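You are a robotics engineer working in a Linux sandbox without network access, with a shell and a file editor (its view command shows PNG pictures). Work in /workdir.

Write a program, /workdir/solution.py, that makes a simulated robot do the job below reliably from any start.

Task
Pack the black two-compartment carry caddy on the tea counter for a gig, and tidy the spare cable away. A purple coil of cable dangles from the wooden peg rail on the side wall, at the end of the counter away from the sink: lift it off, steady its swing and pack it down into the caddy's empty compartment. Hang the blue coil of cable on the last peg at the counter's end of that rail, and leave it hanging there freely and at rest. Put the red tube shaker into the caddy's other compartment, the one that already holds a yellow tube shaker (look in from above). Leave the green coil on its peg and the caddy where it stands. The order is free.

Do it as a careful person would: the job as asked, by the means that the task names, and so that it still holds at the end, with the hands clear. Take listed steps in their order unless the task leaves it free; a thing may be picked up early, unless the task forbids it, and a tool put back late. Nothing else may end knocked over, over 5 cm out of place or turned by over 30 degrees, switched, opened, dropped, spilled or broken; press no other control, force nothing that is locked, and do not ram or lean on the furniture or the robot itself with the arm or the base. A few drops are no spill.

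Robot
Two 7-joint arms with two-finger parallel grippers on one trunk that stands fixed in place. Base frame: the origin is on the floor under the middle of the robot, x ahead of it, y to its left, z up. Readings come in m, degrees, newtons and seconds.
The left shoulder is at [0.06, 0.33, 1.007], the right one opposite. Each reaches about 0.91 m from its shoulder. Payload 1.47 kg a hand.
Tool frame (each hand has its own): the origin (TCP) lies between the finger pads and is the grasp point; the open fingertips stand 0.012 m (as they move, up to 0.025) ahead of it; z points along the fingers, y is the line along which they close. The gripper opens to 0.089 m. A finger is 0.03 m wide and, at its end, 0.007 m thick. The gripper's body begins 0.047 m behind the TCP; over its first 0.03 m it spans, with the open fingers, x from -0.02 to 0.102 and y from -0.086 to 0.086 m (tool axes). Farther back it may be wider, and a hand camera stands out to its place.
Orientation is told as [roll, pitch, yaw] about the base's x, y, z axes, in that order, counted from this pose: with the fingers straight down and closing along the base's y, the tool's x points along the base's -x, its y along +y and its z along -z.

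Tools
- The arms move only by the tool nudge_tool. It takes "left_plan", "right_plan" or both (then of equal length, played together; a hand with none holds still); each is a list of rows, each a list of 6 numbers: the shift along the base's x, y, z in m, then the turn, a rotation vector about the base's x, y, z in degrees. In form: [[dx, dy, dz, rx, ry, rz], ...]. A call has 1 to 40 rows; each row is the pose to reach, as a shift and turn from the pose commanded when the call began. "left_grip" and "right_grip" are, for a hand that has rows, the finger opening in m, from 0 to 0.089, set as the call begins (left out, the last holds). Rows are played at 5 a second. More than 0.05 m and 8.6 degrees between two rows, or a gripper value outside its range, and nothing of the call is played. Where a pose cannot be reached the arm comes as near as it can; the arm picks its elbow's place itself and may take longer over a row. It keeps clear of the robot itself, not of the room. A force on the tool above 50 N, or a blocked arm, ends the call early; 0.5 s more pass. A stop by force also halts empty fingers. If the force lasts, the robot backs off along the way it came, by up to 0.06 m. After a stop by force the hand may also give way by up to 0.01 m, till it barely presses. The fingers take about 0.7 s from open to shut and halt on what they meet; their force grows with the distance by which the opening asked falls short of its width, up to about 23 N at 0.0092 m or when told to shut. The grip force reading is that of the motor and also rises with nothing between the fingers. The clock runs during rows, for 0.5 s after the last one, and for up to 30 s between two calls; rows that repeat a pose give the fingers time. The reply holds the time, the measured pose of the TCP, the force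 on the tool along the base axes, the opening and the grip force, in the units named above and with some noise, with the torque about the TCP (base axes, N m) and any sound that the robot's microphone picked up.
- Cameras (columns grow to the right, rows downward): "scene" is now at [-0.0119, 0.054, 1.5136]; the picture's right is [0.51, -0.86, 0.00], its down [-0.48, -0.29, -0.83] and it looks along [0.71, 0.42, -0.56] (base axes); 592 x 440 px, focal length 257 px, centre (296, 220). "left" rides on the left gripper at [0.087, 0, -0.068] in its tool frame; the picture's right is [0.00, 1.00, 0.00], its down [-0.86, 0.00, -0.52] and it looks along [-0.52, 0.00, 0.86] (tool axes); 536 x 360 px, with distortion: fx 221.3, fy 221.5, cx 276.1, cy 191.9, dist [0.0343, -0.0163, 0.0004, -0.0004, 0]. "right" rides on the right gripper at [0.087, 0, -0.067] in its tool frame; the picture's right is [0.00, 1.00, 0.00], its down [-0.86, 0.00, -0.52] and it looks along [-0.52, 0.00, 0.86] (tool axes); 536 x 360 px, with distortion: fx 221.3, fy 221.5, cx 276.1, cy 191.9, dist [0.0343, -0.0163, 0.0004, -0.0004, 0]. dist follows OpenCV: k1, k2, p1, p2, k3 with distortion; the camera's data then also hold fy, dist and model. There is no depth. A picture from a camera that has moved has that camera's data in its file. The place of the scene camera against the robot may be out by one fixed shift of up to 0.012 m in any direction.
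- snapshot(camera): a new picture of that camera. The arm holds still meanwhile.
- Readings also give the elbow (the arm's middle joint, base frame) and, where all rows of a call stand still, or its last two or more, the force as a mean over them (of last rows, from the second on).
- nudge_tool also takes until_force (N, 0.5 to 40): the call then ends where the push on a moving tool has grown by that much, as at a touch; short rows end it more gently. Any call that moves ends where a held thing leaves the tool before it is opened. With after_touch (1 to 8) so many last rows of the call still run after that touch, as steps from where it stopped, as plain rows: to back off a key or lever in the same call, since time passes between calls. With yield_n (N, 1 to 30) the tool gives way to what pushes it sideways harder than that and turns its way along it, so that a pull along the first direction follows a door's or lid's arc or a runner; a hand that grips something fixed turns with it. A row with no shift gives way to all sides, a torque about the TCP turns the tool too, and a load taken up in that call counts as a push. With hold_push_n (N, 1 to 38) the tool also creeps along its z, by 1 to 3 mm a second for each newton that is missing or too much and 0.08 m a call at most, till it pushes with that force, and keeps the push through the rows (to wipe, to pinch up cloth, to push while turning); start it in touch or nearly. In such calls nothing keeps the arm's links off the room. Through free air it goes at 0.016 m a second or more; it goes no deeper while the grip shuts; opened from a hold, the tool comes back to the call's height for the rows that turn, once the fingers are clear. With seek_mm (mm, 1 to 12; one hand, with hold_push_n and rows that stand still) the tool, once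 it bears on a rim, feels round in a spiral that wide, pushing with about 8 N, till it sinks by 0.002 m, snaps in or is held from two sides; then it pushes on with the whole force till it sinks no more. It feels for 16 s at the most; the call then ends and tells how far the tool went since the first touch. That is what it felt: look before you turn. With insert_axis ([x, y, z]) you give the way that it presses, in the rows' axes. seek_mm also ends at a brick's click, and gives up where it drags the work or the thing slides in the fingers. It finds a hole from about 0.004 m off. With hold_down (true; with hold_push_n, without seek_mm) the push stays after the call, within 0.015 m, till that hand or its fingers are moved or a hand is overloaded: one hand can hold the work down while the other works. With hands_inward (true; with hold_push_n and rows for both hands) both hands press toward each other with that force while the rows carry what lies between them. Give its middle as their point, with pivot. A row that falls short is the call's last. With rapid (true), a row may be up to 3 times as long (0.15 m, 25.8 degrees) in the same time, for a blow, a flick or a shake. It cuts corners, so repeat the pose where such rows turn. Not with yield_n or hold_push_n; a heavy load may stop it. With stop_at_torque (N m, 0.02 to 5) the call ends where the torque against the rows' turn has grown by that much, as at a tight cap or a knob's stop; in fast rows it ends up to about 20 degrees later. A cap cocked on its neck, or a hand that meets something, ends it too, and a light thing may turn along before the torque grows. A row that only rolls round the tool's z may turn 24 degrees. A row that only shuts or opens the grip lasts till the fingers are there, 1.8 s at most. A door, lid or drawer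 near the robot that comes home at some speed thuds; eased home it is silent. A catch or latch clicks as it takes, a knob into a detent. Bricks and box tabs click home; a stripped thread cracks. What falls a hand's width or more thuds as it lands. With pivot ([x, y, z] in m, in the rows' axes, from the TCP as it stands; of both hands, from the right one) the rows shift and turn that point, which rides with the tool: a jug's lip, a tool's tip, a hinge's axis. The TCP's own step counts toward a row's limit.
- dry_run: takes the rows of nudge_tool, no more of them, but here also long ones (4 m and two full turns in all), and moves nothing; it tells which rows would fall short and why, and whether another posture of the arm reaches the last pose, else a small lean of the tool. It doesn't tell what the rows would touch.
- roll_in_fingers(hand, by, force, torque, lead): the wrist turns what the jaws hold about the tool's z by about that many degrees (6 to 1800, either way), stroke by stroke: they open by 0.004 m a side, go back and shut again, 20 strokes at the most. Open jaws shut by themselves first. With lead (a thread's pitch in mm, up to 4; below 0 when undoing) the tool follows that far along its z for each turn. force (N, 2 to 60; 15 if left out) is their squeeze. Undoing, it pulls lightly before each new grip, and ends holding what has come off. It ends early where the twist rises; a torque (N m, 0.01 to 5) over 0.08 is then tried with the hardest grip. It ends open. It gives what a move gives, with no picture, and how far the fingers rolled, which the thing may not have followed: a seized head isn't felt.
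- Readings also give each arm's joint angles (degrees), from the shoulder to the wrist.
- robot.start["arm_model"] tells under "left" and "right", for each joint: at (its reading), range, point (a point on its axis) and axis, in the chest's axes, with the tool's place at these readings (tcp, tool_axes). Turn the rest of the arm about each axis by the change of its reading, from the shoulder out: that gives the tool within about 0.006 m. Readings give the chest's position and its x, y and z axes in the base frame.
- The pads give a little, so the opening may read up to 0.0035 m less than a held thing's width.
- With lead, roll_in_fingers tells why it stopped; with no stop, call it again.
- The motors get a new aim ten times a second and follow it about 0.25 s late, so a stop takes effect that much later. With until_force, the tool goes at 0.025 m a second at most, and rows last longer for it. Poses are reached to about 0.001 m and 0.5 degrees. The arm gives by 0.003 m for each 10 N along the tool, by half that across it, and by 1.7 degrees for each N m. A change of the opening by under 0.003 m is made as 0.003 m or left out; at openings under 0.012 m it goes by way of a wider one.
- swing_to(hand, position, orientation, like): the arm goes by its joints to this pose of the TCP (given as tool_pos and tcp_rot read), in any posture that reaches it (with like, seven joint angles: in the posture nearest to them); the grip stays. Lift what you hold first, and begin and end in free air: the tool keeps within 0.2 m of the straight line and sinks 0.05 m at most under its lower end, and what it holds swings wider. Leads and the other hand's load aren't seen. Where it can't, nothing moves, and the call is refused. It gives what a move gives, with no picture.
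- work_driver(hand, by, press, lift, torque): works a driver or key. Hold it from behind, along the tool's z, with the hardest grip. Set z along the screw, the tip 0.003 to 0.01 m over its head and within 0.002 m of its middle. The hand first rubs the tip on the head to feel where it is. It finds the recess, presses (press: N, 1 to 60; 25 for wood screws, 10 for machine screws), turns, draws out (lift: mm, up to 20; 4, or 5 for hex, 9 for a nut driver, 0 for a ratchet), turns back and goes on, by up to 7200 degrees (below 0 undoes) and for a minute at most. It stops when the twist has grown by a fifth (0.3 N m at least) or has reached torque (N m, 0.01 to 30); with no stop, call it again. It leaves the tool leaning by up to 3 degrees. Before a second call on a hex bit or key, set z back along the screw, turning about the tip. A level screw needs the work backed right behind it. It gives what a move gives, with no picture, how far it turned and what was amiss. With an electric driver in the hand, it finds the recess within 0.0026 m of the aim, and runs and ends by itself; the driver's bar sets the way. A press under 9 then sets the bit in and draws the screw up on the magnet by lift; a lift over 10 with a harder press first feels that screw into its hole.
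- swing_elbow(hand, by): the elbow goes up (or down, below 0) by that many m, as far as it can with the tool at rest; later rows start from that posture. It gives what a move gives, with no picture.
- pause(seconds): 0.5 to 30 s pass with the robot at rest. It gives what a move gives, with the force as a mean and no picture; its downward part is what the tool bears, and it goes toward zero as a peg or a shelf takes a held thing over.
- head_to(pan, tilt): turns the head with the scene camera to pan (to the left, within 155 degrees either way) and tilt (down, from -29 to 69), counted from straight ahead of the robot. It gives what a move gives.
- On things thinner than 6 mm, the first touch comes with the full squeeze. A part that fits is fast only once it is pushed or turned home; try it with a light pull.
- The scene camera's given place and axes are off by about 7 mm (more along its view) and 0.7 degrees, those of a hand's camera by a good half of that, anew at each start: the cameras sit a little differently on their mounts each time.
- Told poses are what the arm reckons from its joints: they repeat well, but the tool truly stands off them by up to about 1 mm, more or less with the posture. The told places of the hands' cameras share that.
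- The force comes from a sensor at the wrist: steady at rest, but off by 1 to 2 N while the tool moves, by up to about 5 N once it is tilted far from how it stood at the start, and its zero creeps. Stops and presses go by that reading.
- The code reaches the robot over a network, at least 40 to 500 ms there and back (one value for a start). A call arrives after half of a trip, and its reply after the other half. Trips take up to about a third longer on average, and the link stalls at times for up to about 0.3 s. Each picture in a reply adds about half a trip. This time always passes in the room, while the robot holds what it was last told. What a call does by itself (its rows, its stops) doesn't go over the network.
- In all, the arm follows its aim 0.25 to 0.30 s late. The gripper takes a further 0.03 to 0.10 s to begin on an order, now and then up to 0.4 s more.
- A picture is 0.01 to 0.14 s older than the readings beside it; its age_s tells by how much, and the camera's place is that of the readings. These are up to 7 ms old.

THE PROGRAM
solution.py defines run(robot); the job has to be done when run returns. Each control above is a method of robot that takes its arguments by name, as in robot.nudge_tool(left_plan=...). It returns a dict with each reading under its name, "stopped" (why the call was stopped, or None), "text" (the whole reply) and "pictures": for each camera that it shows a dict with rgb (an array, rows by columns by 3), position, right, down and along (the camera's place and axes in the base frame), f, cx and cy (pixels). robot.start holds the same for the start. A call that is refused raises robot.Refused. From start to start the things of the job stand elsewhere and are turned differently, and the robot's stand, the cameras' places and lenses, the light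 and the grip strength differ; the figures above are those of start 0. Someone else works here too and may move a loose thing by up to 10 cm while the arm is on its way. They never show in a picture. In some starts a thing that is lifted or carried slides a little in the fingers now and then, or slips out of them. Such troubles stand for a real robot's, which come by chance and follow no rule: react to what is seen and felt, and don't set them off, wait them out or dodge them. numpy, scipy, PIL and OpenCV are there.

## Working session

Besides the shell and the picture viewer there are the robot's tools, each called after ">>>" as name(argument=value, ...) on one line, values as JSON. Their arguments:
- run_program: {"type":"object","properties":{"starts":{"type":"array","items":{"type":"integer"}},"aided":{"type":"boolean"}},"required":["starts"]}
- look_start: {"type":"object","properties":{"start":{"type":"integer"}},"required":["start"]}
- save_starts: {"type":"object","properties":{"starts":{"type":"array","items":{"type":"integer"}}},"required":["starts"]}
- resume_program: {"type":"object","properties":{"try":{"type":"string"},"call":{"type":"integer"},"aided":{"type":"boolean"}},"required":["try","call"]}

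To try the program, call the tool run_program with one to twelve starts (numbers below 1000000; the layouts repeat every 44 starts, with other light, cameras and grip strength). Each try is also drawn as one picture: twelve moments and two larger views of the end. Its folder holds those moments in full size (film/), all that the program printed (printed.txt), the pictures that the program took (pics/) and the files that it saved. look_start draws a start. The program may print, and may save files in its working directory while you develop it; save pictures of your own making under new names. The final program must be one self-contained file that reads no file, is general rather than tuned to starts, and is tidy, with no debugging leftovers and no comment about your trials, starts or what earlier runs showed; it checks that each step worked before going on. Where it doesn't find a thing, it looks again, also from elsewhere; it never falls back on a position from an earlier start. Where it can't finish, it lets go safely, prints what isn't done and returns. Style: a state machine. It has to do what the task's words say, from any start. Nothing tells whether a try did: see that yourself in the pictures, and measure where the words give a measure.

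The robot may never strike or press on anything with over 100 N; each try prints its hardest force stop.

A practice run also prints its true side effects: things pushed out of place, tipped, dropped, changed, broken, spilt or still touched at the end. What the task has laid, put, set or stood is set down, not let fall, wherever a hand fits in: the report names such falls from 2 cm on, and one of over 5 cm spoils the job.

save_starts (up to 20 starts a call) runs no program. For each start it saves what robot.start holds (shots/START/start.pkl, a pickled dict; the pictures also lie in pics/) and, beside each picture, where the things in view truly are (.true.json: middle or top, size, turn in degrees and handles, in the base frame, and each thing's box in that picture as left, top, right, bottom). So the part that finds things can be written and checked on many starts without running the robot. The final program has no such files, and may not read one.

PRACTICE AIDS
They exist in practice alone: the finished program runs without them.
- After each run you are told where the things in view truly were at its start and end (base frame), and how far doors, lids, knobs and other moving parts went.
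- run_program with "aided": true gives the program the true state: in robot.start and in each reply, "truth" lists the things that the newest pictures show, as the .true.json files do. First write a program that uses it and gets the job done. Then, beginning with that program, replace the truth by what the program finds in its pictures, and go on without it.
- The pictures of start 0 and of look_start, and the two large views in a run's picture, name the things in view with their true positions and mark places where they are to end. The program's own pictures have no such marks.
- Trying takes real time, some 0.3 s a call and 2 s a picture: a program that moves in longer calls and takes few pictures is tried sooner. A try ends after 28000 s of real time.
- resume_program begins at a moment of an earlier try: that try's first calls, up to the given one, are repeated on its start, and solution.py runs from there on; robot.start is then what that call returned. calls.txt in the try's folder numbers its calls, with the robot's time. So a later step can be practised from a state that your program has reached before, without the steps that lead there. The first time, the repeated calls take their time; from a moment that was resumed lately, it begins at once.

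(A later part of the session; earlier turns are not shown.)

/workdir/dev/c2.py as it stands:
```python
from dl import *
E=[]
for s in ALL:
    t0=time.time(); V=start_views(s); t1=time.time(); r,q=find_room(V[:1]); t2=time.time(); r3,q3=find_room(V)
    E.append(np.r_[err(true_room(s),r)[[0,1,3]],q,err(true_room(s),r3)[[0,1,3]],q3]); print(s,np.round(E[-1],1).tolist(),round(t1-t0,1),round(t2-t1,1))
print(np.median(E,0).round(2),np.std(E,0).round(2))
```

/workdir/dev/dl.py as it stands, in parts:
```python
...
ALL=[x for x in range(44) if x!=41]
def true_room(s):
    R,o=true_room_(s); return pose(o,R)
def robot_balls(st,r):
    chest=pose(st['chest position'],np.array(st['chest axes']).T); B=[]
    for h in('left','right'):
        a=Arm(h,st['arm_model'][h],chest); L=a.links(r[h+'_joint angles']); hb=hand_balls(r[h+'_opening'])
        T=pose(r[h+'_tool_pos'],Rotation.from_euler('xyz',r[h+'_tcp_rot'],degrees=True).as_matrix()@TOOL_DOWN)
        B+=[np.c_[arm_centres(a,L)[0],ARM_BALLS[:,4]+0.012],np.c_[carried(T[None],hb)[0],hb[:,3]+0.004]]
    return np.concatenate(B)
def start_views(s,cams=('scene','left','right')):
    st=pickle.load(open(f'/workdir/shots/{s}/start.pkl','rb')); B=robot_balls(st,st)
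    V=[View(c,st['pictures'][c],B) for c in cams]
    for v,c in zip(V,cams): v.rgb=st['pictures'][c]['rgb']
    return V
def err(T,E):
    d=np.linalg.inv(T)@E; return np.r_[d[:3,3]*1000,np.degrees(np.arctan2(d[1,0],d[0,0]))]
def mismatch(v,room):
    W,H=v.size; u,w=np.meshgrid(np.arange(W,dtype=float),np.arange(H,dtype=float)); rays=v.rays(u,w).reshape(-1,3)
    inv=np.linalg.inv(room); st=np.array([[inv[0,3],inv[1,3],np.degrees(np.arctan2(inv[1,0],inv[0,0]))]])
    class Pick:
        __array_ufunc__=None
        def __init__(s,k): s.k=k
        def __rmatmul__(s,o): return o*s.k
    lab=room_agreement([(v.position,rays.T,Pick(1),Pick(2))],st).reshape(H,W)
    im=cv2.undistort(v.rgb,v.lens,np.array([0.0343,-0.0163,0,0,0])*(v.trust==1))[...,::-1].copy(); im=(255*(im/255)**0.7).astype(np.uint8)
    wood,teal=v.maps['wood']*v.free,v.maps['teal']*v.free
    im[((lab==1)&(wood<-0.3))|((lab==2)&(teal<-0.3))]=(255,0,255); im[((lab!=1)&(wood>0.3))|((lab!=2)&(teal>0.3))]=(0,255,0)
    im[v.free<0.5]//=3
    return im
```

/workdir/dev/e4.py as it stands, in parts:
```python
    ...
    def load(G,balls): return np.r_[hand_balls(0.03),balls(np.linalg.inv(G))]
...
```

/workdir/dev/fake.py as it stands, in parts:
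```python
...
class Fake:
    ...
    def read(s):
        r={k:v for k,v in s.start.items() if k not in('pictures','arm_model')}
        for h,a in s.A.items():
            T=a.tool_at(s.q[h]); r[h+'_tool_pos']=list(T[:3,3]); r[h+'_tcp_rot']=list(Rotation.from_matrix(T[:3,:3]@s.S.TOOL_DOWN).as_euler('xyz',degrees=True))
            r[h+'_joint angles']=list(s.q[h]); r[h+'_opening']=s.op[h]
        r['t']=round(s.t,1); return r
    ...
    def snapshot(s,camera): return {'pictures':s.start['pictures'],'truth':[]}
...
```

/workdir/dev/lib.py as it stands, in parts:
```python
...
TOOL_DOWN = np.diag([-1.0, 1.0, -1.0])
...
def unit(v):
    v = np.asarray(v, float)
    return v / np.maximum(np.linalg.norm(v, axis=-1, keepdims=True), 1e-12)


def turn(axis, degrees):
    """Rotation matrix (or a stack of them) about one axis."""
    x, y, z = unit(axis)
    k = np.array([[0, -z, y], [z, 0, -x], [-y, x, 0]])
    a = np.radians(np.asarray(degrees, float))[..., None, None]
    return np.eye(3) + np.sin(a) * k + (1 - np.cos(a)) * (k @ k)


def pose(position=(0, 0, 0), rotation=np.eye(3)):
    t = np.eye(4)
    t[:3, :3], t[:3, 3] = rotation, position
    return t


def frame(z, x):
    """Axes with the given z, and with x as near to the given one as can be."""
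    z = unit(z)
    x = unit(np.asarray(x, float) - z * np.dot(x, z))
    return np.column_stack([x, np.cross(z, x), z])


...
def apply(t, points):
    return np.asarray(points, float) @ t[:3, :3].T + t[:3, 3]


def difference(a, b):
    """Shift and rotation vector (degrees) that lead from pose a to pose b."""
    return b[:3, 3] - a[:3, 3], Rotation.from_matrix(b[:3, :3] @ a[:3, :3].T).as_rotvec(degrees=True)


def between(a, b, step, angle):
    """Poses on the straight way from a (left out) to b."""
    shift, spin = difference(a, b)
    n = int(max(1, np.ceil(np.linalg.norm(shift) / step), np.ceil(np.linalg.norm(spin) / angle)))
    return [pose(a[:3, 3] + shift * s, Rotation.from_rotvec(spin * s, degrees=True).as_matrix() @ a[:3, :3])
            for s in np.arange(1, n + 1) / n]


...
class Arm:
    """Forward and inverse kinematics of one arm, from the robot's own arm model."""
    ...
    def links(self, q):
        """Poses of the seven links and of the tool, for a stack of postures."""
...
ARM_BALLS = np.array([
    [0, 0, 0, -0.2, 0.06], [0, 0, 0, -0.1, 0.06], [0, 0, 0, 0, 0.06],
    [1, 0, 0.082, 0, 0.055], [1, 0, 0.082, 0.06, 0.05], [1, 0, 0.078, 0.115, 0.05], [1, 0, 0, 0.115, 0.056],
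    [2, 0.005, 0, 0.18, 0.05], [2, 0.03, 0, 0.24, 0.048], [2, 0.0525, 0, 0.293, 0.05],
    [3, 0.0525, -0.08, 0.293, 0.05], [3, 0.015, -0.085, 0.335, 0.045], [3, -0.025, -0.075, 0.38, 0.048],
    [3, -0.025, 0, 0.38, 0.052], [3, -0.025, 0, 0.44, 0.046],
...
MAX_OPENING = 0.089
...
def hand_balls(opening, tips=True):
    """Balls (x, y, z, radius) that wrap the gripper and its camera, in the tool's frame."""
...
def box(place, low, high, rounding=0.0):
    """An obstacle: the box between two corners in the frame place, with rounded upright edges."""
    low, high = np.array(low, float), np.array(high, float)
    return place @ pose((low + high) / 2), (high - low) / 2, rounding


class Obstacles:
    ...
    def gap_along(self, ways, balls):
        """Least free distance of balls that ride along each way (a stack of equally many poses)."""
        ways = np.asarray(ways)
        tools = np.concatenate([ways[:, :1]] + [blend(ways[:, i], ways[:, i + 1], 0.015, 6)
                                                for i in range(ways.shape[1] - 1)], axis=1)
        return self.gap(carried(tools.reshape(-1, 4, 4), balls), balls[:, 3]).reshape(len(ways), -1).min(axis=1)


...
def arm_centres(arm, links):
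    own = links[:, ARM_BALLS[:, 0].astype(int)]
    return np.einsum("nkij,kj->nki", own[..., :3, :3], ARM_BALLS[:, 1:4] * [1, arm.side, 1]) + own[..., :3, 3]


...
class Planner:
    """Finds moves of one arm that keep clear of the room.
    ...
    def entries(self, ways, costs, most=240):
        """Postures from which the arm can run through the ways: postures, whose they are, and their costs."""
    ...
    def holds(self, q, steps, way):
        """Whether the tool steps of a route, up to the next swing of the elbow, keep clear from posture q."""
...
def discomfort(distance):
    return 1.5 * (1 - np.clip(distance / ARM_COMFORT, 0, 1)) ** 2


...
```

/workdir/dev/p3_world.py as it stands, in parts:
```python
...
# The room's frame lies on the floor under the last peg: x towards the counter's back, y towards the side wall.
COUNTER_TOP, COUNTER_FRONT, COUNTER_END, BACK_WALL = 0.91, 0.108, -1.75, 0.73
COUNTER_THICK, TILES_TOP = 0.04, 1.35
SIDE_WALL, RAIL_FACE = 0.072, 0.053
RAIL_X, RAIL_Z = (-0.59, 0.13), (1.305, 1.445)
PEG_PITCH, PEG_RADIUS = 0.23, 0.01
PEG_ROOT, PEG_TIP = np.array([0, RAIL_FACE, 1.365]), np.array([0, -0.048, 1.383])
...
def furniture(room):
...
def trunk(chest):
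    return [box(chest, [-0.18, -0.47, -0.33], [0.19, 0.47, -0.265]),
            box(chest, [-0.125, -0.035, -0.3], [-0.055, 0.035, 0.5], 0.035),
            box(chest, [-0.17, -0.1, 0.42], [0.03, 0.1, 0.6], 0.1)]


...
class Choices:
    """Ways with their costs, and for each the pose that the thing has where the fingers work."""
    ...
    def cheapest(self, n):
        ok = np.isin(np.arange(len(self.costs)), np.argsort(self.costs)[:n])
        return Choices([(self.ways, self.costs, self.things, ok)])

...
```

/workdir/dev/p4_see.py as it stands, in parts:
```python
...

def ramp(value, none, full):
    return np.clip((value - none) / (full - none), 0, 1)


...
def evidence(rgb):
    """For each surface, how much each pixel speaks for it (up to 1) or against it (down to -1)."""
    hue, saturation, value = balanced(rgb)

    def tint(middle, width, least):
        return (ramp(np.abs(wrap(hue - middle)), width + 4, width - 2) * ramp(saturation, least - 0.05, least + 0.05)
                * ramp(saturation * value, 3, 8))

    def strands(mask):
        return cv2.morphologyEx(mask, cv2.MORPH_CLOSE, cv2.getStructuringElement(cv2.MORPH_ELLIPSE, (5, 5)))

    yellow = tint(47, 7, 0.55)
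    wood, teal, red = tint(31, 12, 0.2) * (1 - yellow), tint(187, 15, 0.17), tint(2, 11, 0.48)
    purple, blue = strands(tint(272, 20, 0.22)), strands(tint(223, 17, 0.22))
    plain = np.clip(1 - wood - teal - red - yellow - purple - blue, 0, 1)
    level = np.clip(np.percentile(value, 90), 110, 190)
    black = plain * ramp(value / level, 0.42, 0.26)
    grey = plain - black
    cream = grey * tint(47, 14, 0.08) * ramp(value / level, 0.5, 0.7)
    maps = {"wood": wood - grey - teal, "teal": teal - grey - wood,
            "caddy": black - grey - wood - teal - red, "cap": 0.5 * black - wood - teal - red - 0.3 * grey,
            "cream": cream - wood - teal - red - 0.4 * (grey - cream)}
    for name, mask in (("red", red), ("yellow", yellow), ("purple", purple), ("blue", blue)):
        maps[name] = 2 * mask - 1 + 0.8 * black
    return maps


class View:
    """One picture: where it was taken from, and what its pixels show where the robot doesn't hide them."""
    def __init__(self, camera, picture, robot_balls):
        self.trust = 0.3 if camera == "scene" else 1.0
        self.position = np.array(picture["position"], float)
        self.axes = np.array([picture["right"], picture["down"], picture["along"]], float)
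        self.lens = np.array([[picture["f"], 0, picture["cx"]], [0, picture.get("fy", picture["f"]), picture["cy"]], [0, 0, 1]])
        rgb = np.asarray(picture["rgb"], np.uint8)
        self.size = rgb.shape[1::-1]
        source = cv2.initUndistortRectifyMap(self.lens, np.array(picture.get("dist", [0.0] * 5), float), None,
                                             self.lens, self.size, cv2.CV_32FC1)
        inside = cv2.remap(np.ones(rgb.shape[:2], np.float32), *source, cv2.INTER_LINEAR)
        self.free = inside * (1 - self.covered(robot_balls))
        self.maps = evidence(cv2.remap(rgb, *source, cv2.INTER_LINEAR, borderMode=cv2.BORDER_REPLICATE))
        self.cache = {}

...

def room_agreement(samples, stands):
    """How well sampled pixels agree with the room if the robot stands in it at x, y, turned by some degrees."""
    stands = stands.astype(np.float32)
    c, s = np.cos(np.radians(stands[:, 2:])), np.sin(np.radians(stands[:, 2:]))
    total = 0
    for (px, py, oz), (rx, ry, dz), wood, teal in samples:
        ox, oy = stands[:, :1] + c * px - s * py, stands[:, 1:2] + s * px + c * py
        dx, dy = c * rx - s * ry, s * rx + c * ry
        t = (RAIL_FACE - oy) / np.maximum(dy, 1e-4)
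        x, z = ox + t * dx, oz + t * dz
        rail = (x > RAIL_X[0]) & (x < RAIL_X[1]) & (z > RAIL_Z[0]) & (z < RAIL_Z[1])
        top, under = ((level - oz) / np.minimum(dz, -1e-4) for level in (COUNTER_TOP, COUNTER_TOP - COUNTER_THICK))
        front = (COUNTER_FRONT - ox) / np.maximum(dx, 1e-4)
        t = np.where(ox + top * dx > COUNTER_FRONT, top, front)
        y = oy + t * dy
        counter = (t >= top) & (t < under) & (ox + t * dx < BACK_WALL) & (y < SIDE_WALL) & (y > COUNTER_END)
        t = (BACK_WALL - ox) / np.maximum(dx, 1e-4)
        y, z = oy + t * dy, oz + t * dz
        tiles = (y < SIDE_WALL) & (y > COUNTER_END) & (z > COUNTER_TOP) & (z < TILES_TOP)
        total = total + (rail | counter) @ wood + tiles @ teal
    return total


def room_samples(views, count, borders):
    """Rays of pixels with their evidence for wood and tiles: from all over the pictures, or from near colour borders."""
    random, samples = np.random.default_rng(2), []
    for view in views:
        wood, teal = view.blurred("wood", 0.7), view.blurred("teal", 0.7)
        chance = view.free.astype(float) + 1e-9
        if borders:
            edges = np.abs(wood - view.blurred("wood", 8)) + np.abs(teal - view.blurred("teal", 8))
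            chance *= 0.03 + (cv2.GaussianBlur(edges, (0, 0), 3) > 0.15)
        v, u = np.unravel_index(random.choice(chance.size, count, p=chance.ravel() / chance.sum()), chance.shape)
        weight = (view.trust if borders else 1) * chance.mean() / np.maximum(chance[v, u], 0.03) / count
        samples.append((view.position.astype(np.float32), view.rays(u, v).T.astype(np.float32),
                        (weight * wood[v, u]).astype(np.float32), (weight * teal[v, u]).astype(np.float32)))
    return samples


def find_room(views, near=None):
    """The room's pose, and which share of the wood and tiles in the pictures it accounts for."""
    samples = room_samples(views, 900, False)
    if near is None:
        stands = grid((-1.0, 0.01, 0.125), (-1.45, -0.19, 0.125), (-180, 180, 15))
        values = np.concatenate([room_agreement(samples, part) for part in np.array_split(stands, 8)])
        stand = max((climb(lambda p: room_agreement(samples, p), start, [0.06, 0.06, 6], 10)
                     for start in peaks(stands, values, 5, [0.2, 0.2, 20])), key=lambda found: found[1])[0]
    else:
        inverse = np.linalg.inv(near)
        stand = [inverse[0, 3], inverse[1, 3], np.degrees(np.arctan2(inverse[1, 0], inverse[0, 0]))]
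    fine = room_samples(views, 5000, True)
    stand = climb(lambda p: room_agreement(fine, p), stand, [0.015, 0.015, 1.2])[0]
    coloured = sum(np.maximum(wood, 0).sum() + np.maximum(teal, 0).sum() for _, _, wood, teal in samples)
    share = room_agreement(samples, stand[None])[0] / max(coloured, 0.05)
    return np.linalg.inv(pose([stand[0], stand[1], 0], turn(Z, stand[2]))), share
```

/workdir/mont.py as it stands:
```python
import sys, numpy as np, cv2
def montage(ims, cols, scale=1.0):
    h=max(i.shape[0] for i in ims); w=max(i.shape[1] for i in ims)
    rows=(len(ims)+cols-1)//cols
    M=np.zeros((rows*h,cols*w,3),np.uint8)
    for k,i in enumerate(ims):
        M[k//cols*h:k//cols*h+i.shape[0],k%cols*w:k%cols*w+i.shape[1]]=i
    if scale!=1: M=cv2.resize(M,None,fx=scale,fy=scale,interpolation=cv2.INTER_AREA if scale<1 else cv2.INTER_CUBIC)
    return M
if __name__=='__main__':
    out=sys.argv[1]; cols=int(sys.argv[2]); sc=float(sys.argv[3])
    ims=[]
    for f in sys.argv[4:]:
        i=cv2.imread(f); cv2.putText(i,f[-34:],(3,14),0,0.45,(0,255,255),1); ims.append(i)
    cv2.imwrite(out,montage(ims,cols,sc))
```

View /tmp/m.png

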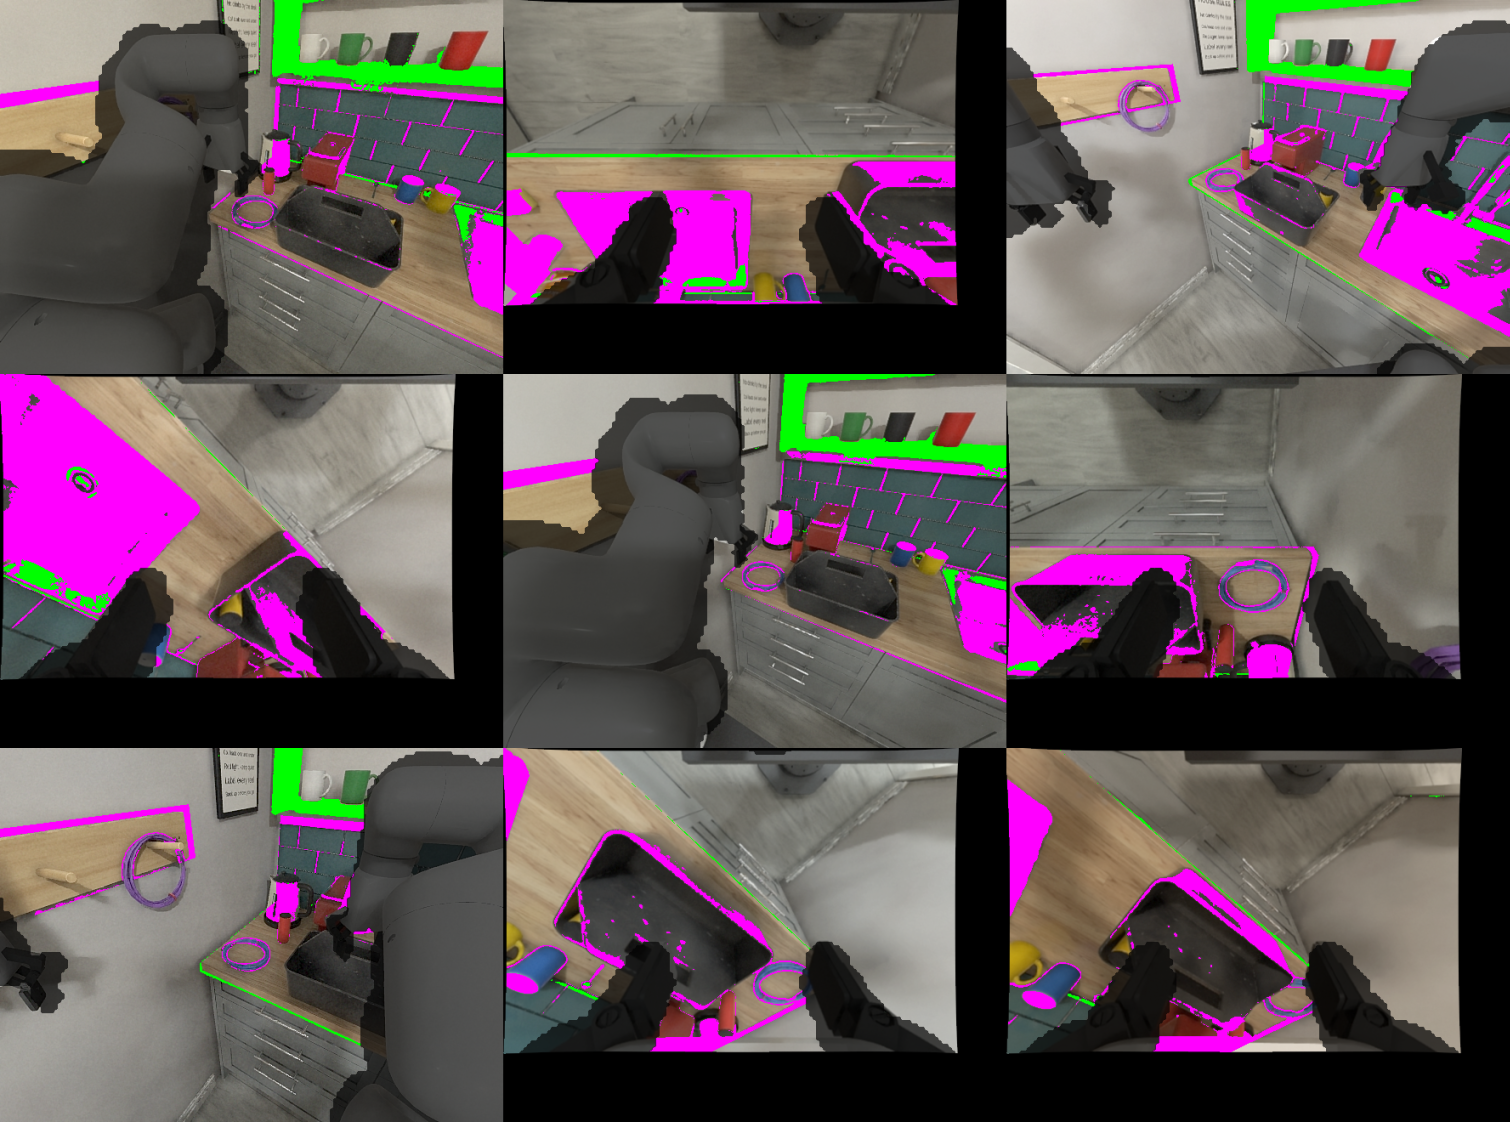

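```bash
cd /workdir/dev; python3 - <<'E'
s=open('p4_see.py').read()
s=s.replace('''        y = oy + t * dy
        counter = (t >= top) & (t < under) & (ox + t * dx < BACK_WALL) & (y < SIDE_WALL) & (y > COUNTER_END)
''','''        x, y = ox + t * dx, oy + t * dy
        counter = (t >= top) & (t < under) & (x < BACK_WALL) & (y < COUNTER_Y[1]) & (y > COUNTER_Y[0])
        counter &= (x < SINK_X[0]) | (x > SINK_X[1]) | (y < SINK_Y[0]) | (y > SINK_Y[1])
''').replace("tiles = (y < SIDE_WALL) & (y > COUNTER_END)","tiles = (y < COUNTER_Y[1]) & (y > COUNTER_Y[0])")
open('p4_see.py','w').write(s)
s=open('p3_world.py').read()
s=s.replace("COUNTER_THICK, TILES_TOP = 0.04, 1.35","COUNTER_THICK, TILES_TOP = 0.04, 1.35\nCOUNTER_Y, SINK_X, SINK_Y = (-1.9, 0.065), (0.2, 0.65), (-1.45, -0.9)")
open('p3_world.py','w').write(s)
E
cat p1_kin.py p2_plan.py p3_world.py p4_see.py > lib.py
cat >> dl.py <<'E'
def run_views(folder):
    st,log=pickle.load(open(folder+'/log.pkl','rb'))[:2]; last=st; out=[]
    for n,k,r in log:
        if 'left_tool_pos' in r: last=r
        if n=='snapshot':
            c=k['camera']; v=View(c,r['pictures'][c],robot_balls(st,last)); v.rgb=r['pictures'][c]['rgb']; v.truth=r.get('truth'); v.cam=c; v.read=last; out.append(v)
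    return out
E
cat > c4.py <<'E'
from dl import *
D=[]
def add(V,s):
    inv=np.linalg.inv(true_room(s)); st=np.array([[inv[0,3],inv[1,3],np.degrees(np.arctan2(inv[1,0],inv[0,0]))]])
    for v in V: v.trust=1
    for smp in room_samples(V,12000,True): D.append(([smp],st))
for s in ALL: add(start_views(s),s)
for s in (0,1): add([v for v in run_views(f'../runs/009_start{s}') if v.cam!='scene'],s)
def tot(): return sum(room_agreement(a,b)[0] for a,b in D)
P=[('RAIL_X',0),('RAIL_X',1),('RAIL_Z',0),('RAIL_Z',1),('RAIL_FACE',None),('COUNTER_FRONT',None),('COUNTER_THICK',None),('BACK_WALL',None),('TILES_TOP',None),('COUNTER_Y',0),('COUNTER_Y',1),('SINK_X',0),('SINK_X',1),('SINK_Y',0),('SINK_Y',1)]
def get(n,i): return getattr(lib,n) if i is None else getattr(lib,n)[i]
def put(n,i,v):
    if i is None: setattr(lib,n,v)
    else: t=list(getattr(lib,n)); t[i]=v; setattr(lib,n,tuple(t))
best=tot()
for step in (0.03,0.01,0.004,0.002,0.002):
    for n,i in P:
        for sg in (1,-1):
            while True:
                v=get(n,i); put(n,i,round(v+sg*step,4)); t=tot()
                if t>best+1e-5: best=t
                else: put(n,i,v); break
    print(best,{n:getattr(lib,n) for n,_ in P})
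E
time python3 c4.py
```

```text
16.732254 {'RAIL_X': (-0.59, 0.13), 'RAIL_Z': (1.305, 1.415), 'RAIL_FACE': 0.053, 'COUNTER_FRONT': 0.108, 'COUNTER_THICK': 0.04, 'BACK_WALL': 0.73, 'TILES_TOP': 1.32, 'COUNTER_Y': (-1.9, 0.065), 'SINK_X': (0.2, 0.74), 'SINK_Y': (-1.33, -0.81)}
17.01303 {'RAIL_X': (-0.58, 0.13), 'RAIL_Z': (1.305, 1.425), 'RAIL_FACE': 0.053, 'COUNTER_FRONT': 0.108, 'COUNTER_THICK': 0.04, 'BACK_WALL': 0.74, 'TILES_TOP': 1.32, 'COUNTER_Y': (-1.9, 0.055), 'SINK_X': (0.2, 0.74), 'SINK_Y': (-1.33, -0.8)}
17.055996 {'RAIL_X': (-0.584, 0.13), 'RAIL_Z': (1.301, 1.425), 'RAIL_FACE': 0.053, 'COUNTER_FRONT': 0.108, 'COUNTER_THICK': 0.04, 'BACK_WALL': 0.74, 'TILES_TOP': 1.316, 'COUNTER_Y': (-1.9, 0.059), 'SINK_X': (0.2, 0.74), 'SINK_Y': (-1.334, -0.8)}
17.070114 {'RAIL_X': (-0.582, 0.128), 'RAIL_Z': (1.301, 1.425), 'RAIL_FACE': 0.055, 'COUNTER_FRONT': 0.108, 'COUNTER_THICK': 0.038, 'BACK_WALL': 0.74, 'TILES_TOP': 1.316, 'COUNTER_Y': (-1.9, 0.059), 'SINK_X': (0.198, 0.74), 'SINK_Y': (-1.334, -0.8)}
17.073174 {'RAIL_X': (-0.588, 0.128), 'RAIL_Z': (1.299, 1.425), 'RAIL_FACE': 0.055, 'COUNTER_FRONT': 0.108, 'COUNTER_THICK': 0.038, 'BACK_WALL': 0.74, 'TILES_TOP': 1.316, 'COUNTER_Y': (-1.9, 0.059), 'SINK_X': (0.198, 0.74), 'SINK_Y': (-1.334, -0.8)}
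real	0m55.012s
user	0m50.840s
sys	0m2.122s
```

```bash
cd /workdir/dev; python3 - <<'E'
s=open('p3_world.py').read()
a=s.index('COUNTER_TOP, COUNTER_FRONT'); b=s.index('PEG_PITCH, PEG')
s=s[:a]+'''COUNTER_TOP, COUNTER_THICK, COUNTER_FRONT, COUNTER_Y = 0.91, 0.038, 0.108, (-1.9, 0.059)
SINK_X, SINK_Y = (0.198, 0.7), (-1.334, -0.8)
BACK_WALL, SIDE_WALL, TILES_TOP = 0.74, 0.074, 1.315
RAIL_FACE, RAIL_X, RAIL_Z = 0.055, (-0.588, 0.128), (1.3, 1.425)
'''+s[b:]
s=s.replace('COUNTER_END','COUNTER_Y[0]')
open('p3_world.py','w').write(s)
s=open('p4_see.py').read()
s=s.replace('''        self.free = inside * (1''','''        if camera != "scene":
            inside[-len(inside) // 14:] = 0         # the gripper's own body
        self.free = inside * (1''')
open('p4_see.py','w').write(s)
E
cat p1_kin.py p2_plan.py p3_world.py p4_see.py > lib.py; python3 c2.py | awk '{printf "%s; ", $0} NR%2==0{print ""}' | sed 's/\] 0\.[0-9] 0\.[0-9]/]/g'
```

```text
0 [2.9, -16.9, 0.1, 0.8, 0.6, 6.2, -0.6, 0.6]; 1 [7.7, -2.2, -0.0, 0.6, -2.1, -2.7, 0.6, 0.7]; 
2 [10.0, 7.5, 0.4, 0.7, 0.2, -0.3, 0.1, 0.7]; 3 [19.5, 23.0, -0.6, 0.6, -5.4, -6.1, 0.3, 0.6]; 
4 [17.6, 23.6, -1.0, 0.5, 1.3, -1.4, -0.0, 0.7]; 5 [14.4, 6.7, -0.6, 0.7, -4.3, -1.2, 0.3, 0.7]; 
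6 [13.1, -17.4, -0.4, 0.7, -4.5, 1.5, 0.2, 0.7]; 7 [39.3, 34.0, -0.4, 0.5, 2.4, 60.2, 3.6, 0.3]; 
8 [23.0, 5.3, -0.4, 0.8, 2.2, 1.7, 0.0, 0.7]; 9 [-6.6, 22.4, 0.2, 0.7, 14.7, 3.4, -0.9, 0.7]; 
10 [2.4, 11.3, -1.2, 0.6, -10.5, -4.5, 0.4, 0.6]; 11 [2.3, 3.8, -1.2, 0.7, -1.8, -3.9, 0.1, 0.7]; 
12 [20.0, 8.8, 0.1, 0.7, 2.0, 3.3, 0.2, 0.7]; 13 [-1.5, 24.4, -1.0, 0.8, -8.9, 11.7, 0.5, 0.8]; 
14 [-1.0, -2.5, 0.6, 0.8, 3.5, 0.3, -0.1, 0.7]; 15 [6.1, 1.3, 0.6, 0.6, -2.1, 7.3, 0.1, 0.6]; 
16 [15.8, 17.1, -1.8, 0.7, 1.6, -7.0, 0.2, 0.8]; 17 [1.6, 20.2, -0.3, 0.7, -8.1, -1.4, 0.4, 0.7]; 
18 [31.8, 29.0, -1.7, 0.8, 1.9, 3.4, -0.2, 0.8]; 19 [-5.2, 25.6, 0.1, 0.7, 3.0, -0.1, 0.2, 0.7]; 
20 [25.7, 23.7, -0.7, 0.7, -1.4, -1.0, 0.1, 0.8]; 21 [3.7, 11.8, 0.2, 0.8, 3.0, 11.4, -0.6, 0.8]; 
22 [35.3, 29.6, -2.8, 0.5, 0.0, -6.4, -0.5, 0.7]; 23 [-8.0, 8.1, 0.0, 0.7, -7.1, -3.5, 0.5, 0.9]; 
24 [-4.7, -16.2, 0.2, 0.8, -0.0, 4.3, 0.2, 0.8]; 25 [5.6, -0.4, -0.5, 0.6, 3.8, 3.3, -0.7, 0.6]; 
26 [8.8, 6.0, -0.3, 0.8, -2.4, -1.1, -0.1, 0.7]; 27 [6.1, -9.9, 0.1, 0.6, -5.1, -2.5, 0.3, 0.6]; 
28 [-10.7, -15.4, 1.5, 0.7, -0.4, -24.5, 4.3, 0.7]; 29 [3.6, 1.0, 1.6, 0.7, 63.4, -3.4, 0.8, 0.5]; 
30 [-10.7, -24.8, 0.9, 0.6, -4.8, 3.1, 0.2, 0.6]; 31 [62.0, 25.4, -3.6, 0.8, 0.5, 15.8, -0.9, 0.7]; 
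32 [13.3, 18.7, 0.0, 0.7, -2.8, -7.7, -0.0, 0.7]; 33 [-10.4, -2.0, -0.2, 0.7, 1.2, -1.5, -0.2, 0.7]; 
34 [9.2, 18.7, -0.4, 0.7, 1.9, 2.6, -0.7, 0.7]; 35 [21.1, 4.9, -1.5, 0.7, 1.2, -1.2, 0.1, 0.6]; 
36 [-3.0, -2.6, 0.3, 0.8, 0.6, -0.7, -0.2, 0.8]; 37 [5.0, 1.4, -0.4, 0.8, -8.2, 8.0, 0.4, 0.8]; 
38 [-7.7, -12.3, 1.0, 0.6, -7.7, 3.1, 0.3, 0.7]; 39 [24.8, 8.4, -1.7, 0.8, 9.9, 5.2, -0.5, 0.8]; 
40 [0.2, 10.4, -0.2, 0.7, 0.5, -1.3, -0.0, 0.7]; 42 [-9.0, 2.9, -0.5, 0.7, 4.9, 3.1, -0.4, 0.8]; 
43 [-15.9, -2.1, 0.6, 0.6, 5.2, 0.7, -0.4, 0.7]; [ 5.58  6.72 -0.28  0.71  0.45 -0.06  0.07  0.72] [15.41 14.36  1.    0.08 10.77 10.96  0.93  0.1 ]; 
```

```bash
cd /workdir/dev; cat > c3.py <<'E'
from dl import *
ims=[]
for s in (7,28,29):
    V=start_views(s)
    for v in V: ims.append(mismatch(v,true_room(s)))
    print(s,err(true_room(s),find_room(V,true_room(s))[0]))
cv2.imwrite('/tmp/m.png',montage(ims,3,0.7))
E
python3 c3.py
```

```text
7 [10.73319947 63.11853077  0.          3.12076218]
28 [-1.11561702e-02 -2.44336626e+01  0.00000000e+00  4.30088045e+00]
29 [-1.64453863 -4.59414836  0.          0.20212078]
```

View /tmp/m.png

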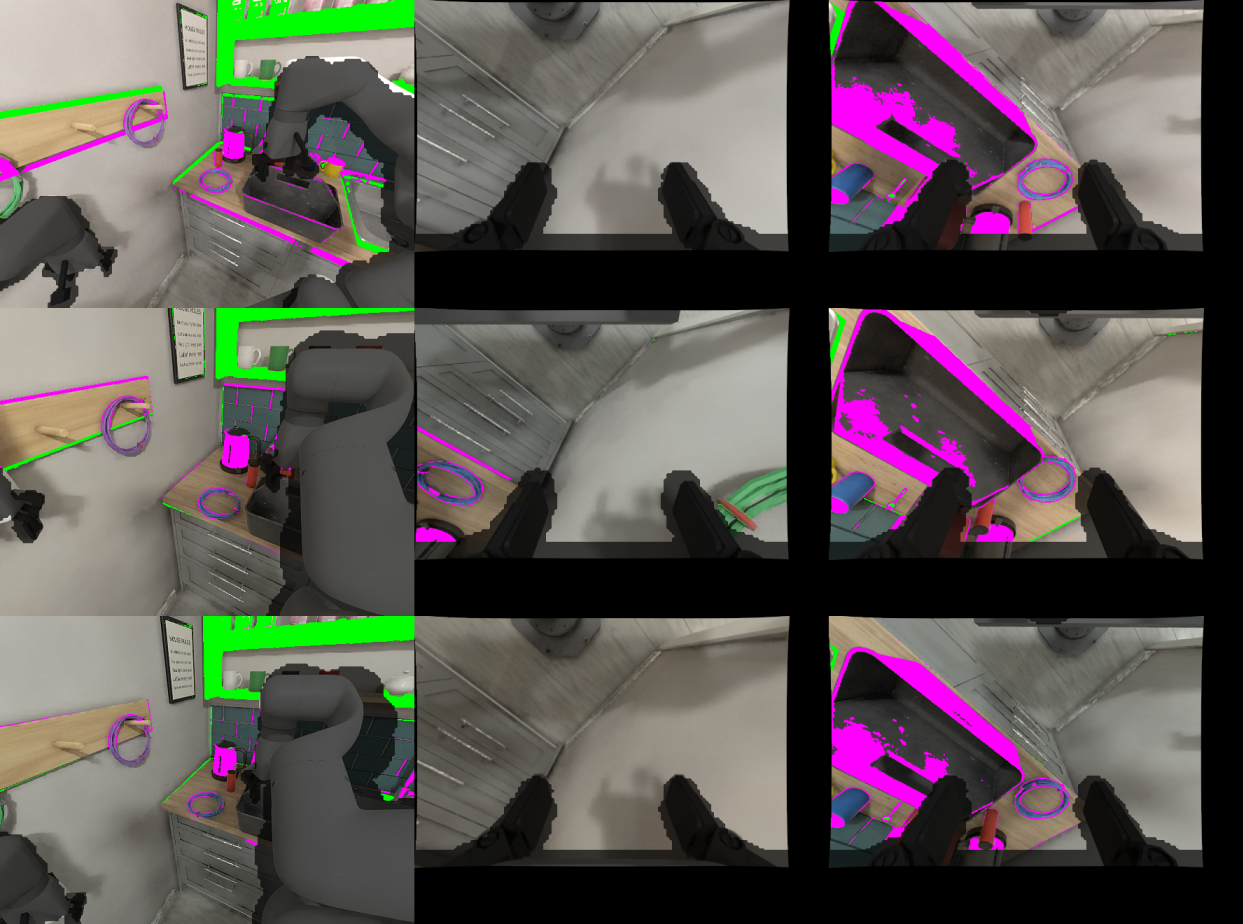

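```bash
cd /workdir/dev; python3 - <<'E'
s=open('p4_see.py').read()
s=s.replace('''maps = {"wood": wood - grey - teal, "teal": teal - grey - wood,''','''maps = {"wood": wood - 0.35 * grey - teal, "teal": teal - 0.35 * grey - wood,''')
a=s.index('def room_agreement'); b=s.index('def room_samples')
s=s[:a]+'''def room_surfaces(origin, rays, stands):
    """Which rays end on wood and which on tiles if the robot stands in the room at x, y, turned by some degrees."""
    (px, py, oz), (rx, ry, dz), stands = (np.asarray(a, np.float32) for a in (origin, rays, stands))
    c, s = np.cos(np.radians(stands[:, 2:])), np.sin(np.radians(stands[:, 2:]))
    ox, oy = stands[:, :1] + c * px - s * py, stands[:, 1:2] + s * px + c * py
    dx, dy = c * rx - s * ry, s * rx + c * ry
    t = (RAIL_FACE - oy) / np.maximum(dy, 1e-4)
    rail = within(ox + t * dx, RAIL_X) & within(oz + t * dz, RAIL_Z)
    top, under = ((level - oz) / np.minimum(dz, -1e-4) for level in (COUNTER_TOP, COUNTER_TOP - COUNTER_THICK))
    t = np.maximum(top, (COUNTER_FRONT - ox) / np.maximum(dx, 1e-4) * (ox + top * dx < COUNTER_FRONT))
    x, y = ox + t * dx, oy + t * dy
    counter = (t < under) & within(x, (COUNTER_FRONT - 0.001, BACK_WALL)) & within(y, COUNTER_Y)
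    sink = within(x, SINK_X) & within(y, SINK_Y)
    t = (BACK_WALL - ox) / np.maximum(dx, 1e-4)
    return rail | (counter & ~sink), within(oy + t * dy, COUNTER_Y) & within(oz + t * dz, (COUNTER_TOP, TILES_TOP))


def room_agreement(samples, stands):
    total = 0
    for origin, rays, wood, teal in samples:
        on_wood, on_tiles = room_surfaces(origin, rays, stands)
        total = total + on_wood @ wood + on_tiles @ teal
    return total


def stand_in(room):
    inverse = np.linalg.inv(room)
    return np.array([inverse[0, 3], inverse[1, 3], np.degrees(np.arctan2(inverse[1, 0], inverse[0, 0]))])


'''+s[b:]
s=s.replace('''        inverse = np.linalg.inv(near)
        stand = [inverse[0, 3], inverse[1, 3], np.degrees(np.arctan2(inverse[1, 0], inverse[0, 0]))]
''','''        stand = stand_in(near)
''').replace('''samples.append((view.position.astype(np.float32), view.rays(u, v).T.astype(np.float32),
                        (weight * wood[v, u]).astype(np.float32), (weight * teal[v, u]).astype(np.float32)))''','''samples.append((view.position, view.rays(u, v).T, np.float32(weight * wood[v, u]), np.float32(weight * teal[v, u])))''')
s=s.replace('''def ramp(value''','''def within(value, limits):
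    return (value > limits[0]) & (value < limits[1])


def ramp(value''')
open('p4_see.py','w').write(s)
s=open('dl.py').read()
a=s.index("    inv=np.linalg.inv(room); st"); b=s.index("    im=cv2.undistort")
s=s[:a]+"    a,b=room_surfaces(v.position,rays.T,stand_in(room)[None]); lab=(a+2*b).reshape(H,W)\n"+s[b:]
open('dl.py','w').write(s)
E
cat > p5_body.py <<'E'


# ------------------------------------------------------------------ moving

HANDS = ("left", "right")


class Stuck(Exception):
    """A step didn't work; the text tells what was seen or felt."""


class Body:
    """The robot's latest readings, and its simple moves."""

    def __init__(self, robot):
        self.robot, self.readings = robot, robot.start
        self.chest = pose(robot.start["chest position"], np.array(robot.start["chest axes"]).T)
        self.arms = {hand: Arm(hand, robot.start["arm_model"][hand], self.chest) for hand in HANDS}
        self.cameras = {}
        for hand in HANDS:
            picture = robot.start["pictures"][hand]
            camera = pose(picture["position"], np.array([picture["right"], picture["down"], picture["along"]]).T)
            self.cameras[hand] = np.linalg.inv(self.tool(hand)) @ camera

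    def call(self, control, **arguments):
        try:
            self.readings = getattr(self.robot, control)(**arguments)
        except self.robot.Refused as refusal:
            raise Stuck(f"{control} was refused: {refusal}")
        return self.readings["stopped"]

    def tool(self, hand):
        rotation = Rotation.from_euler("xyz", self.readings[hand + "_tcp_rot"], degrees=True).as_matrix()
        return pose(self.readings[hand + "_tool_pos"], rotation @ TOOL_DOWN)

    def joints(self, hand):
        return np.array(self.readings[hand + "_joint angles"], float)

    def opening(self, hand):
        return float(np.clip(self.readings[hand + "_opening"], 0, MAX_OPENING))

    def force(self, hand):
        return np.array(self.readings[hand + "_ft_force"], float)

    def balls(self, hand, arm_margin, hand_margin):
        arm, shape = self.arms[hand], hand_balls(self.opening(hand))
        centres = np.concatenate([arm_centres(arm, arm.links(self.joints(hand)))[0], apply(self.tool(hand), shape[:, :3])])
        return np.column_stack([centres, np.concatenate([ARM_BALLS[:, 4] + arm_margin, shape[:, 3] + hand_margin])])

    def view(self, camera, picture=None):
        picture = picture or self.robot.snapshot(camera=camera)["pictures"][camera]
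        return View(camera, picture, np.concatenate([self.balls(hand, 0.012, 0.004) for hand in HANDS]))

    def face(self, point):
        """Turns the head to a point."""
        x, y, z = point - np.array(self.robot.start["pictures"]["scene"]["position"]) * Z
        self.call("head_to", pan=float(np.clip(np.degrees(np.arctan2(y, x)), -150, 150)),
                  tilt=float(np.clip(np.degrees(np.arctan2(-z, np.hypot(x, y))), -25, 65)))

    def move(self, hand, target, step=0.025, **options):
        """A straight move that starts and ends softly; gives why it was stopped, if it was."""
        shift, spin = difference(self.tool(hand), target)
        length = max(np.linalg.norm(shift) / step, np.linalg.norm(spin) / min(200 * step, 5.5))
        if length > 36:
            halfway = between(self.tool(hand), target, np.linalg.norm(shift) / 1.5 + 1e-6, np.linalg.norm(spin) / 1.5 + 1e-6)[0]
            return self.move(hand, halfway, step, **options) or self.move(hand, target, step, **options)
        count = int(np.ceil(length)) + 2
        speeds = np.minimum(np.minimum(np.arange(count), np.arange(count)[::-1]) + 1, 3)
        rows = np.outer(np.cumsum(speeds) / speeds.sum(), np.concatenate([shift, spin]))
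        return self.call("nudge_tool", **{hand + "_plan": rows.tolist()}, **options)

    def grip(self, hand, opening):
        self.call("nudge_tool", **{hand + "_plan": [[0.0] * 6] * 4, hand + "_grip": float(opening)})

    def travel(self, hand, choices, obstacles, load=()):
        """Takes the hand to the start of one of the ways; gives that way and the thing's pose that goes with it."""
        shape = np.concatenate([hand_balls(self.opening(hand)), np.reshape(load, (-1, 4))])
        planner = Planner(self.arms[hand], obstacles, shape)
        for _ in range(6):
            route = planner.route(self.joints(hand), choices.ways, choices.costs) if len(choices) else None
            if route is None:
                raise Stuck(f"the {hand} arm has no free way there")
            steps, which = route
            while steps:
                step = steps.pop(0)
                if isinstance(step, float):
                    stopped = self.call("swing_elbow", hand=hand, by=step + 0.003 * float(np.sign(step)))
                else:
                    stopped = self.move(hand, step)
                if stopped:
                    raise Stuck(stopped)
                if not planner.holds(self.joints(hand), steps, choices.ways[which]):
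                    break
            else:
                return choices.ways[which], choices.things[which]
        raise Stuck(f"the {hand} arm doesn't take the postures that were planned")
E
cat >> p3_world.py <<'E'


def vantages(obstacles, camera, target, towards, across, distance):
    """Poses from which a hand's camera sees the target from about the given direction and distance."""
    random = np.random.default_rng(3)
    count = 400
    directions = unit(unit(towards) + random.normal(0, 0.25, (count, 3)))
    distances = distance * random.uniform(0.85, 1.2, count)
    rolls = random.choice([0, 180], count) + random.normal(0, 25, count)
    tools = np.array([pose(target + d * far, frame(-d, across) @ turn(Z, roll) @ turn(X, -10)) @ np.linalg.inv(camera)
                      for d, far, roll in zip(directions, distances, rolls)])
    gap = obstacles.gap_along(tools[:, None], hand_balls(MAX_OPENING))
    cost = (8 * (1 - directions @ unit(towards)) + np.abs(distances / distance - 1) + np.sin(np.radians(rolls)) ** 2
            + discomfort(gap))
    return Choices([(tools[:, None], cost, np.eye(4), gap > 0.03)])
E
cat > logw.py <<'E'


class Logger:
    def __init__(s, robot):
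        s.r = robot; s.start = robot.start; s.Refused = robot.Refused; s.log = []
    def __getattr__(s, n):
        def f(**k):
            r = getattr(s.r, n)(**k); s.log.append((n, k, r)); return r
        return f
    def save(s):
        import pickle; pickle.dump((s.start, s.log), open('log.pkl', 'wb'))
E
cat > e5.py <<'E'

def run(robot):
    import time
    robot=Logger(robot); b=Body(robot)
    V=[b.view(c,robot.start['pictures'][c]) for c in('scene','left','right')]
    room,share=find_room(V); print(stand_in(room),share)
    def obst(h):
        o='left' if h=='right' else 'right'
        return Obstacles(furniture(room)+trunk(b.chest)+[box(room,[0.06,-0.8,0.9],[0.74,0.07,1.15]),box(room,[-0.105,0.02,1.19],[0.105,0.07,1.41])],b.balls(o,0.02,0.02))
    try:
        for tgt,tw,d in(([0.25,-0.45,0.97],[-0.15,0,1],0.42),([0.32,-0.14,0.95],[-0.45,-0.1,1],0.4)):
            best=[]
            for h in HANDS:
                ch=vantages(obst(h),b.cameras[h],apply(room,tgt),room[:3,:3]@tw,room[:3,1],d).cheapest(120)
                c=Planner(b.arms[h],obst(h),hand_balls(0.089)).entries(ch.ways,ch.costs)[2] if len(ch) else []
                best.append((min(c,default=9)+np.linalg.norm(b.tool(h)[:3,3]-apply(room,tgt)),h,ch))
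            print([(round(x[0],2),x[1]) for x in best]); _,h,ch=min(best,key=lambda x:x[0])
            b.travel(h,ch,obst(h)); V+=[b.view(h),b.view('scene')]
            room,share=find_room(V,room); print(stand_in(room),share)
    except Stuck as e: print('STUCK',e)
    robot.save()
E
cat p1_kin.py p2_plan.py p3_world.py p4_see.py p5_body.py > lib.py; cat lib.py logw.py e5.py > ../solution.py; python3 c2.py | awk '{printf "%s; ", $0} NR%2==0{print ""}' | sed 's/\] 0\.[0-9] 0\.[0-9]/]/g' | tail -9; cd /tmp; for s in 0 9 31; do python3 /workdir/dev/fake.py $s; done
```

```text
26 [8.1, 6.4, -0.4, 0.8, -3.0, -1.3, -0.0, 0.9]; 27 [14.9, -1.4, -0.9, 0.6, -9.0, -3.9, 0.4, 0.7]; 
28 [-9.0, -15.6, 1.7, 0.8, -7.4, -25.6, 4.3, 0.8]; 29 [1.5, 0.5, 1.5, 0.7, -3.4, -6.0, 0.2, 0.7]; 
30 [-8.6, -17.6, 0.7, 0.6, -6.3, -1.2, 0.3, 0.8]; 31 [54.2, 23.9, -3.2, 0.8, -3.3, 17.6, -1.1, 0.8]; 
32 [7.9, 13.2, 0.4, 0.8, -8.4, -11.9, 0.3, 0.8]; 33 [-14.7, -5.8, 0.2, 0.7, -3.5, -1.0, -0.0, 0.8]; 
34 [9.0, 18.7, -0.6, 0.7, -3.3, 3.0, -0.5, 0.8]; 35 [12.0, -7.9, -1.1, 0.8, -1.4, -2.1, 0.2, 0.8]; 
36 [-7.8, -5.9, 0.5, 0.9, -3.5, -3.9, 0.0, 0.9]; 37 [3.4, 1.7, -0.3, 0.8, -10.1, 7.3, 0.5, 0.9]; 
38 [-7.2, -7.3, 0.8, 0.6, -10.4, 1.5, 0.4, 0.8]; 39 [19.5, 7.8, -1.2, 0.9, 8.2, 4.9, -0.4, 0.9]; 
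40 [-2.3, 9.9, -0.1, 0.7, -5.3, -3.6, 0.3, 0.8]; 42 [-12.9, 3.3, -0.2, 0.8, -0.3, 2.7, -0.2, 0.9]; 
43 [-16.9, -0.1, 0.4, 0.6, -0.1, -0.9, 0.1, 0.8]; [ 2.91  6.95 -0.13  0.76 -3.53 -1.29  0.23  0.81] [15.49 14.09  1.02  0.09  5.87  6.96  0.79  0.06]; 
[-0.3632079  -0.51189525  0.47976697] 0.7948275
[(np.float64(0.51), 'left'), (np.float64(0.6), 'right')]
[-0.36414032 -0.51388541  0.55723567] 0.7955175
[(np.float64(0.56), 'left'), (np.float64(9.83), 'right')]
[-0.36470072 -0.51217832  0.42012089] 0.79496825
[-0.36867089 -0.79819357 44.82903162] 0.82803935
[(np.float64(0.81), 'left'), (np.float64(0.55), 'right')]
[-0.36866367 -0.79728439 44.84662339] 0.8313785
[(np.float64(0.9), 'left'), (np.float64(9.51), 'right')]
[-0.36867274 -0.79837492 44.85298569] 0.8129117
[-0.3583237  -0.42979491 91.13081423] 0.7838398
[(np.float64(10.04), 'left'), (np.float64(0.39), 'right')]
[-0.33970951 -0.45035165 92.54256009] 0.7482073
[(np.float64(1.45), 'left'), (np.float64(0.58), 'right')]
[-0.33817535 -0.45375692 92.73457168] 0.7345788
```

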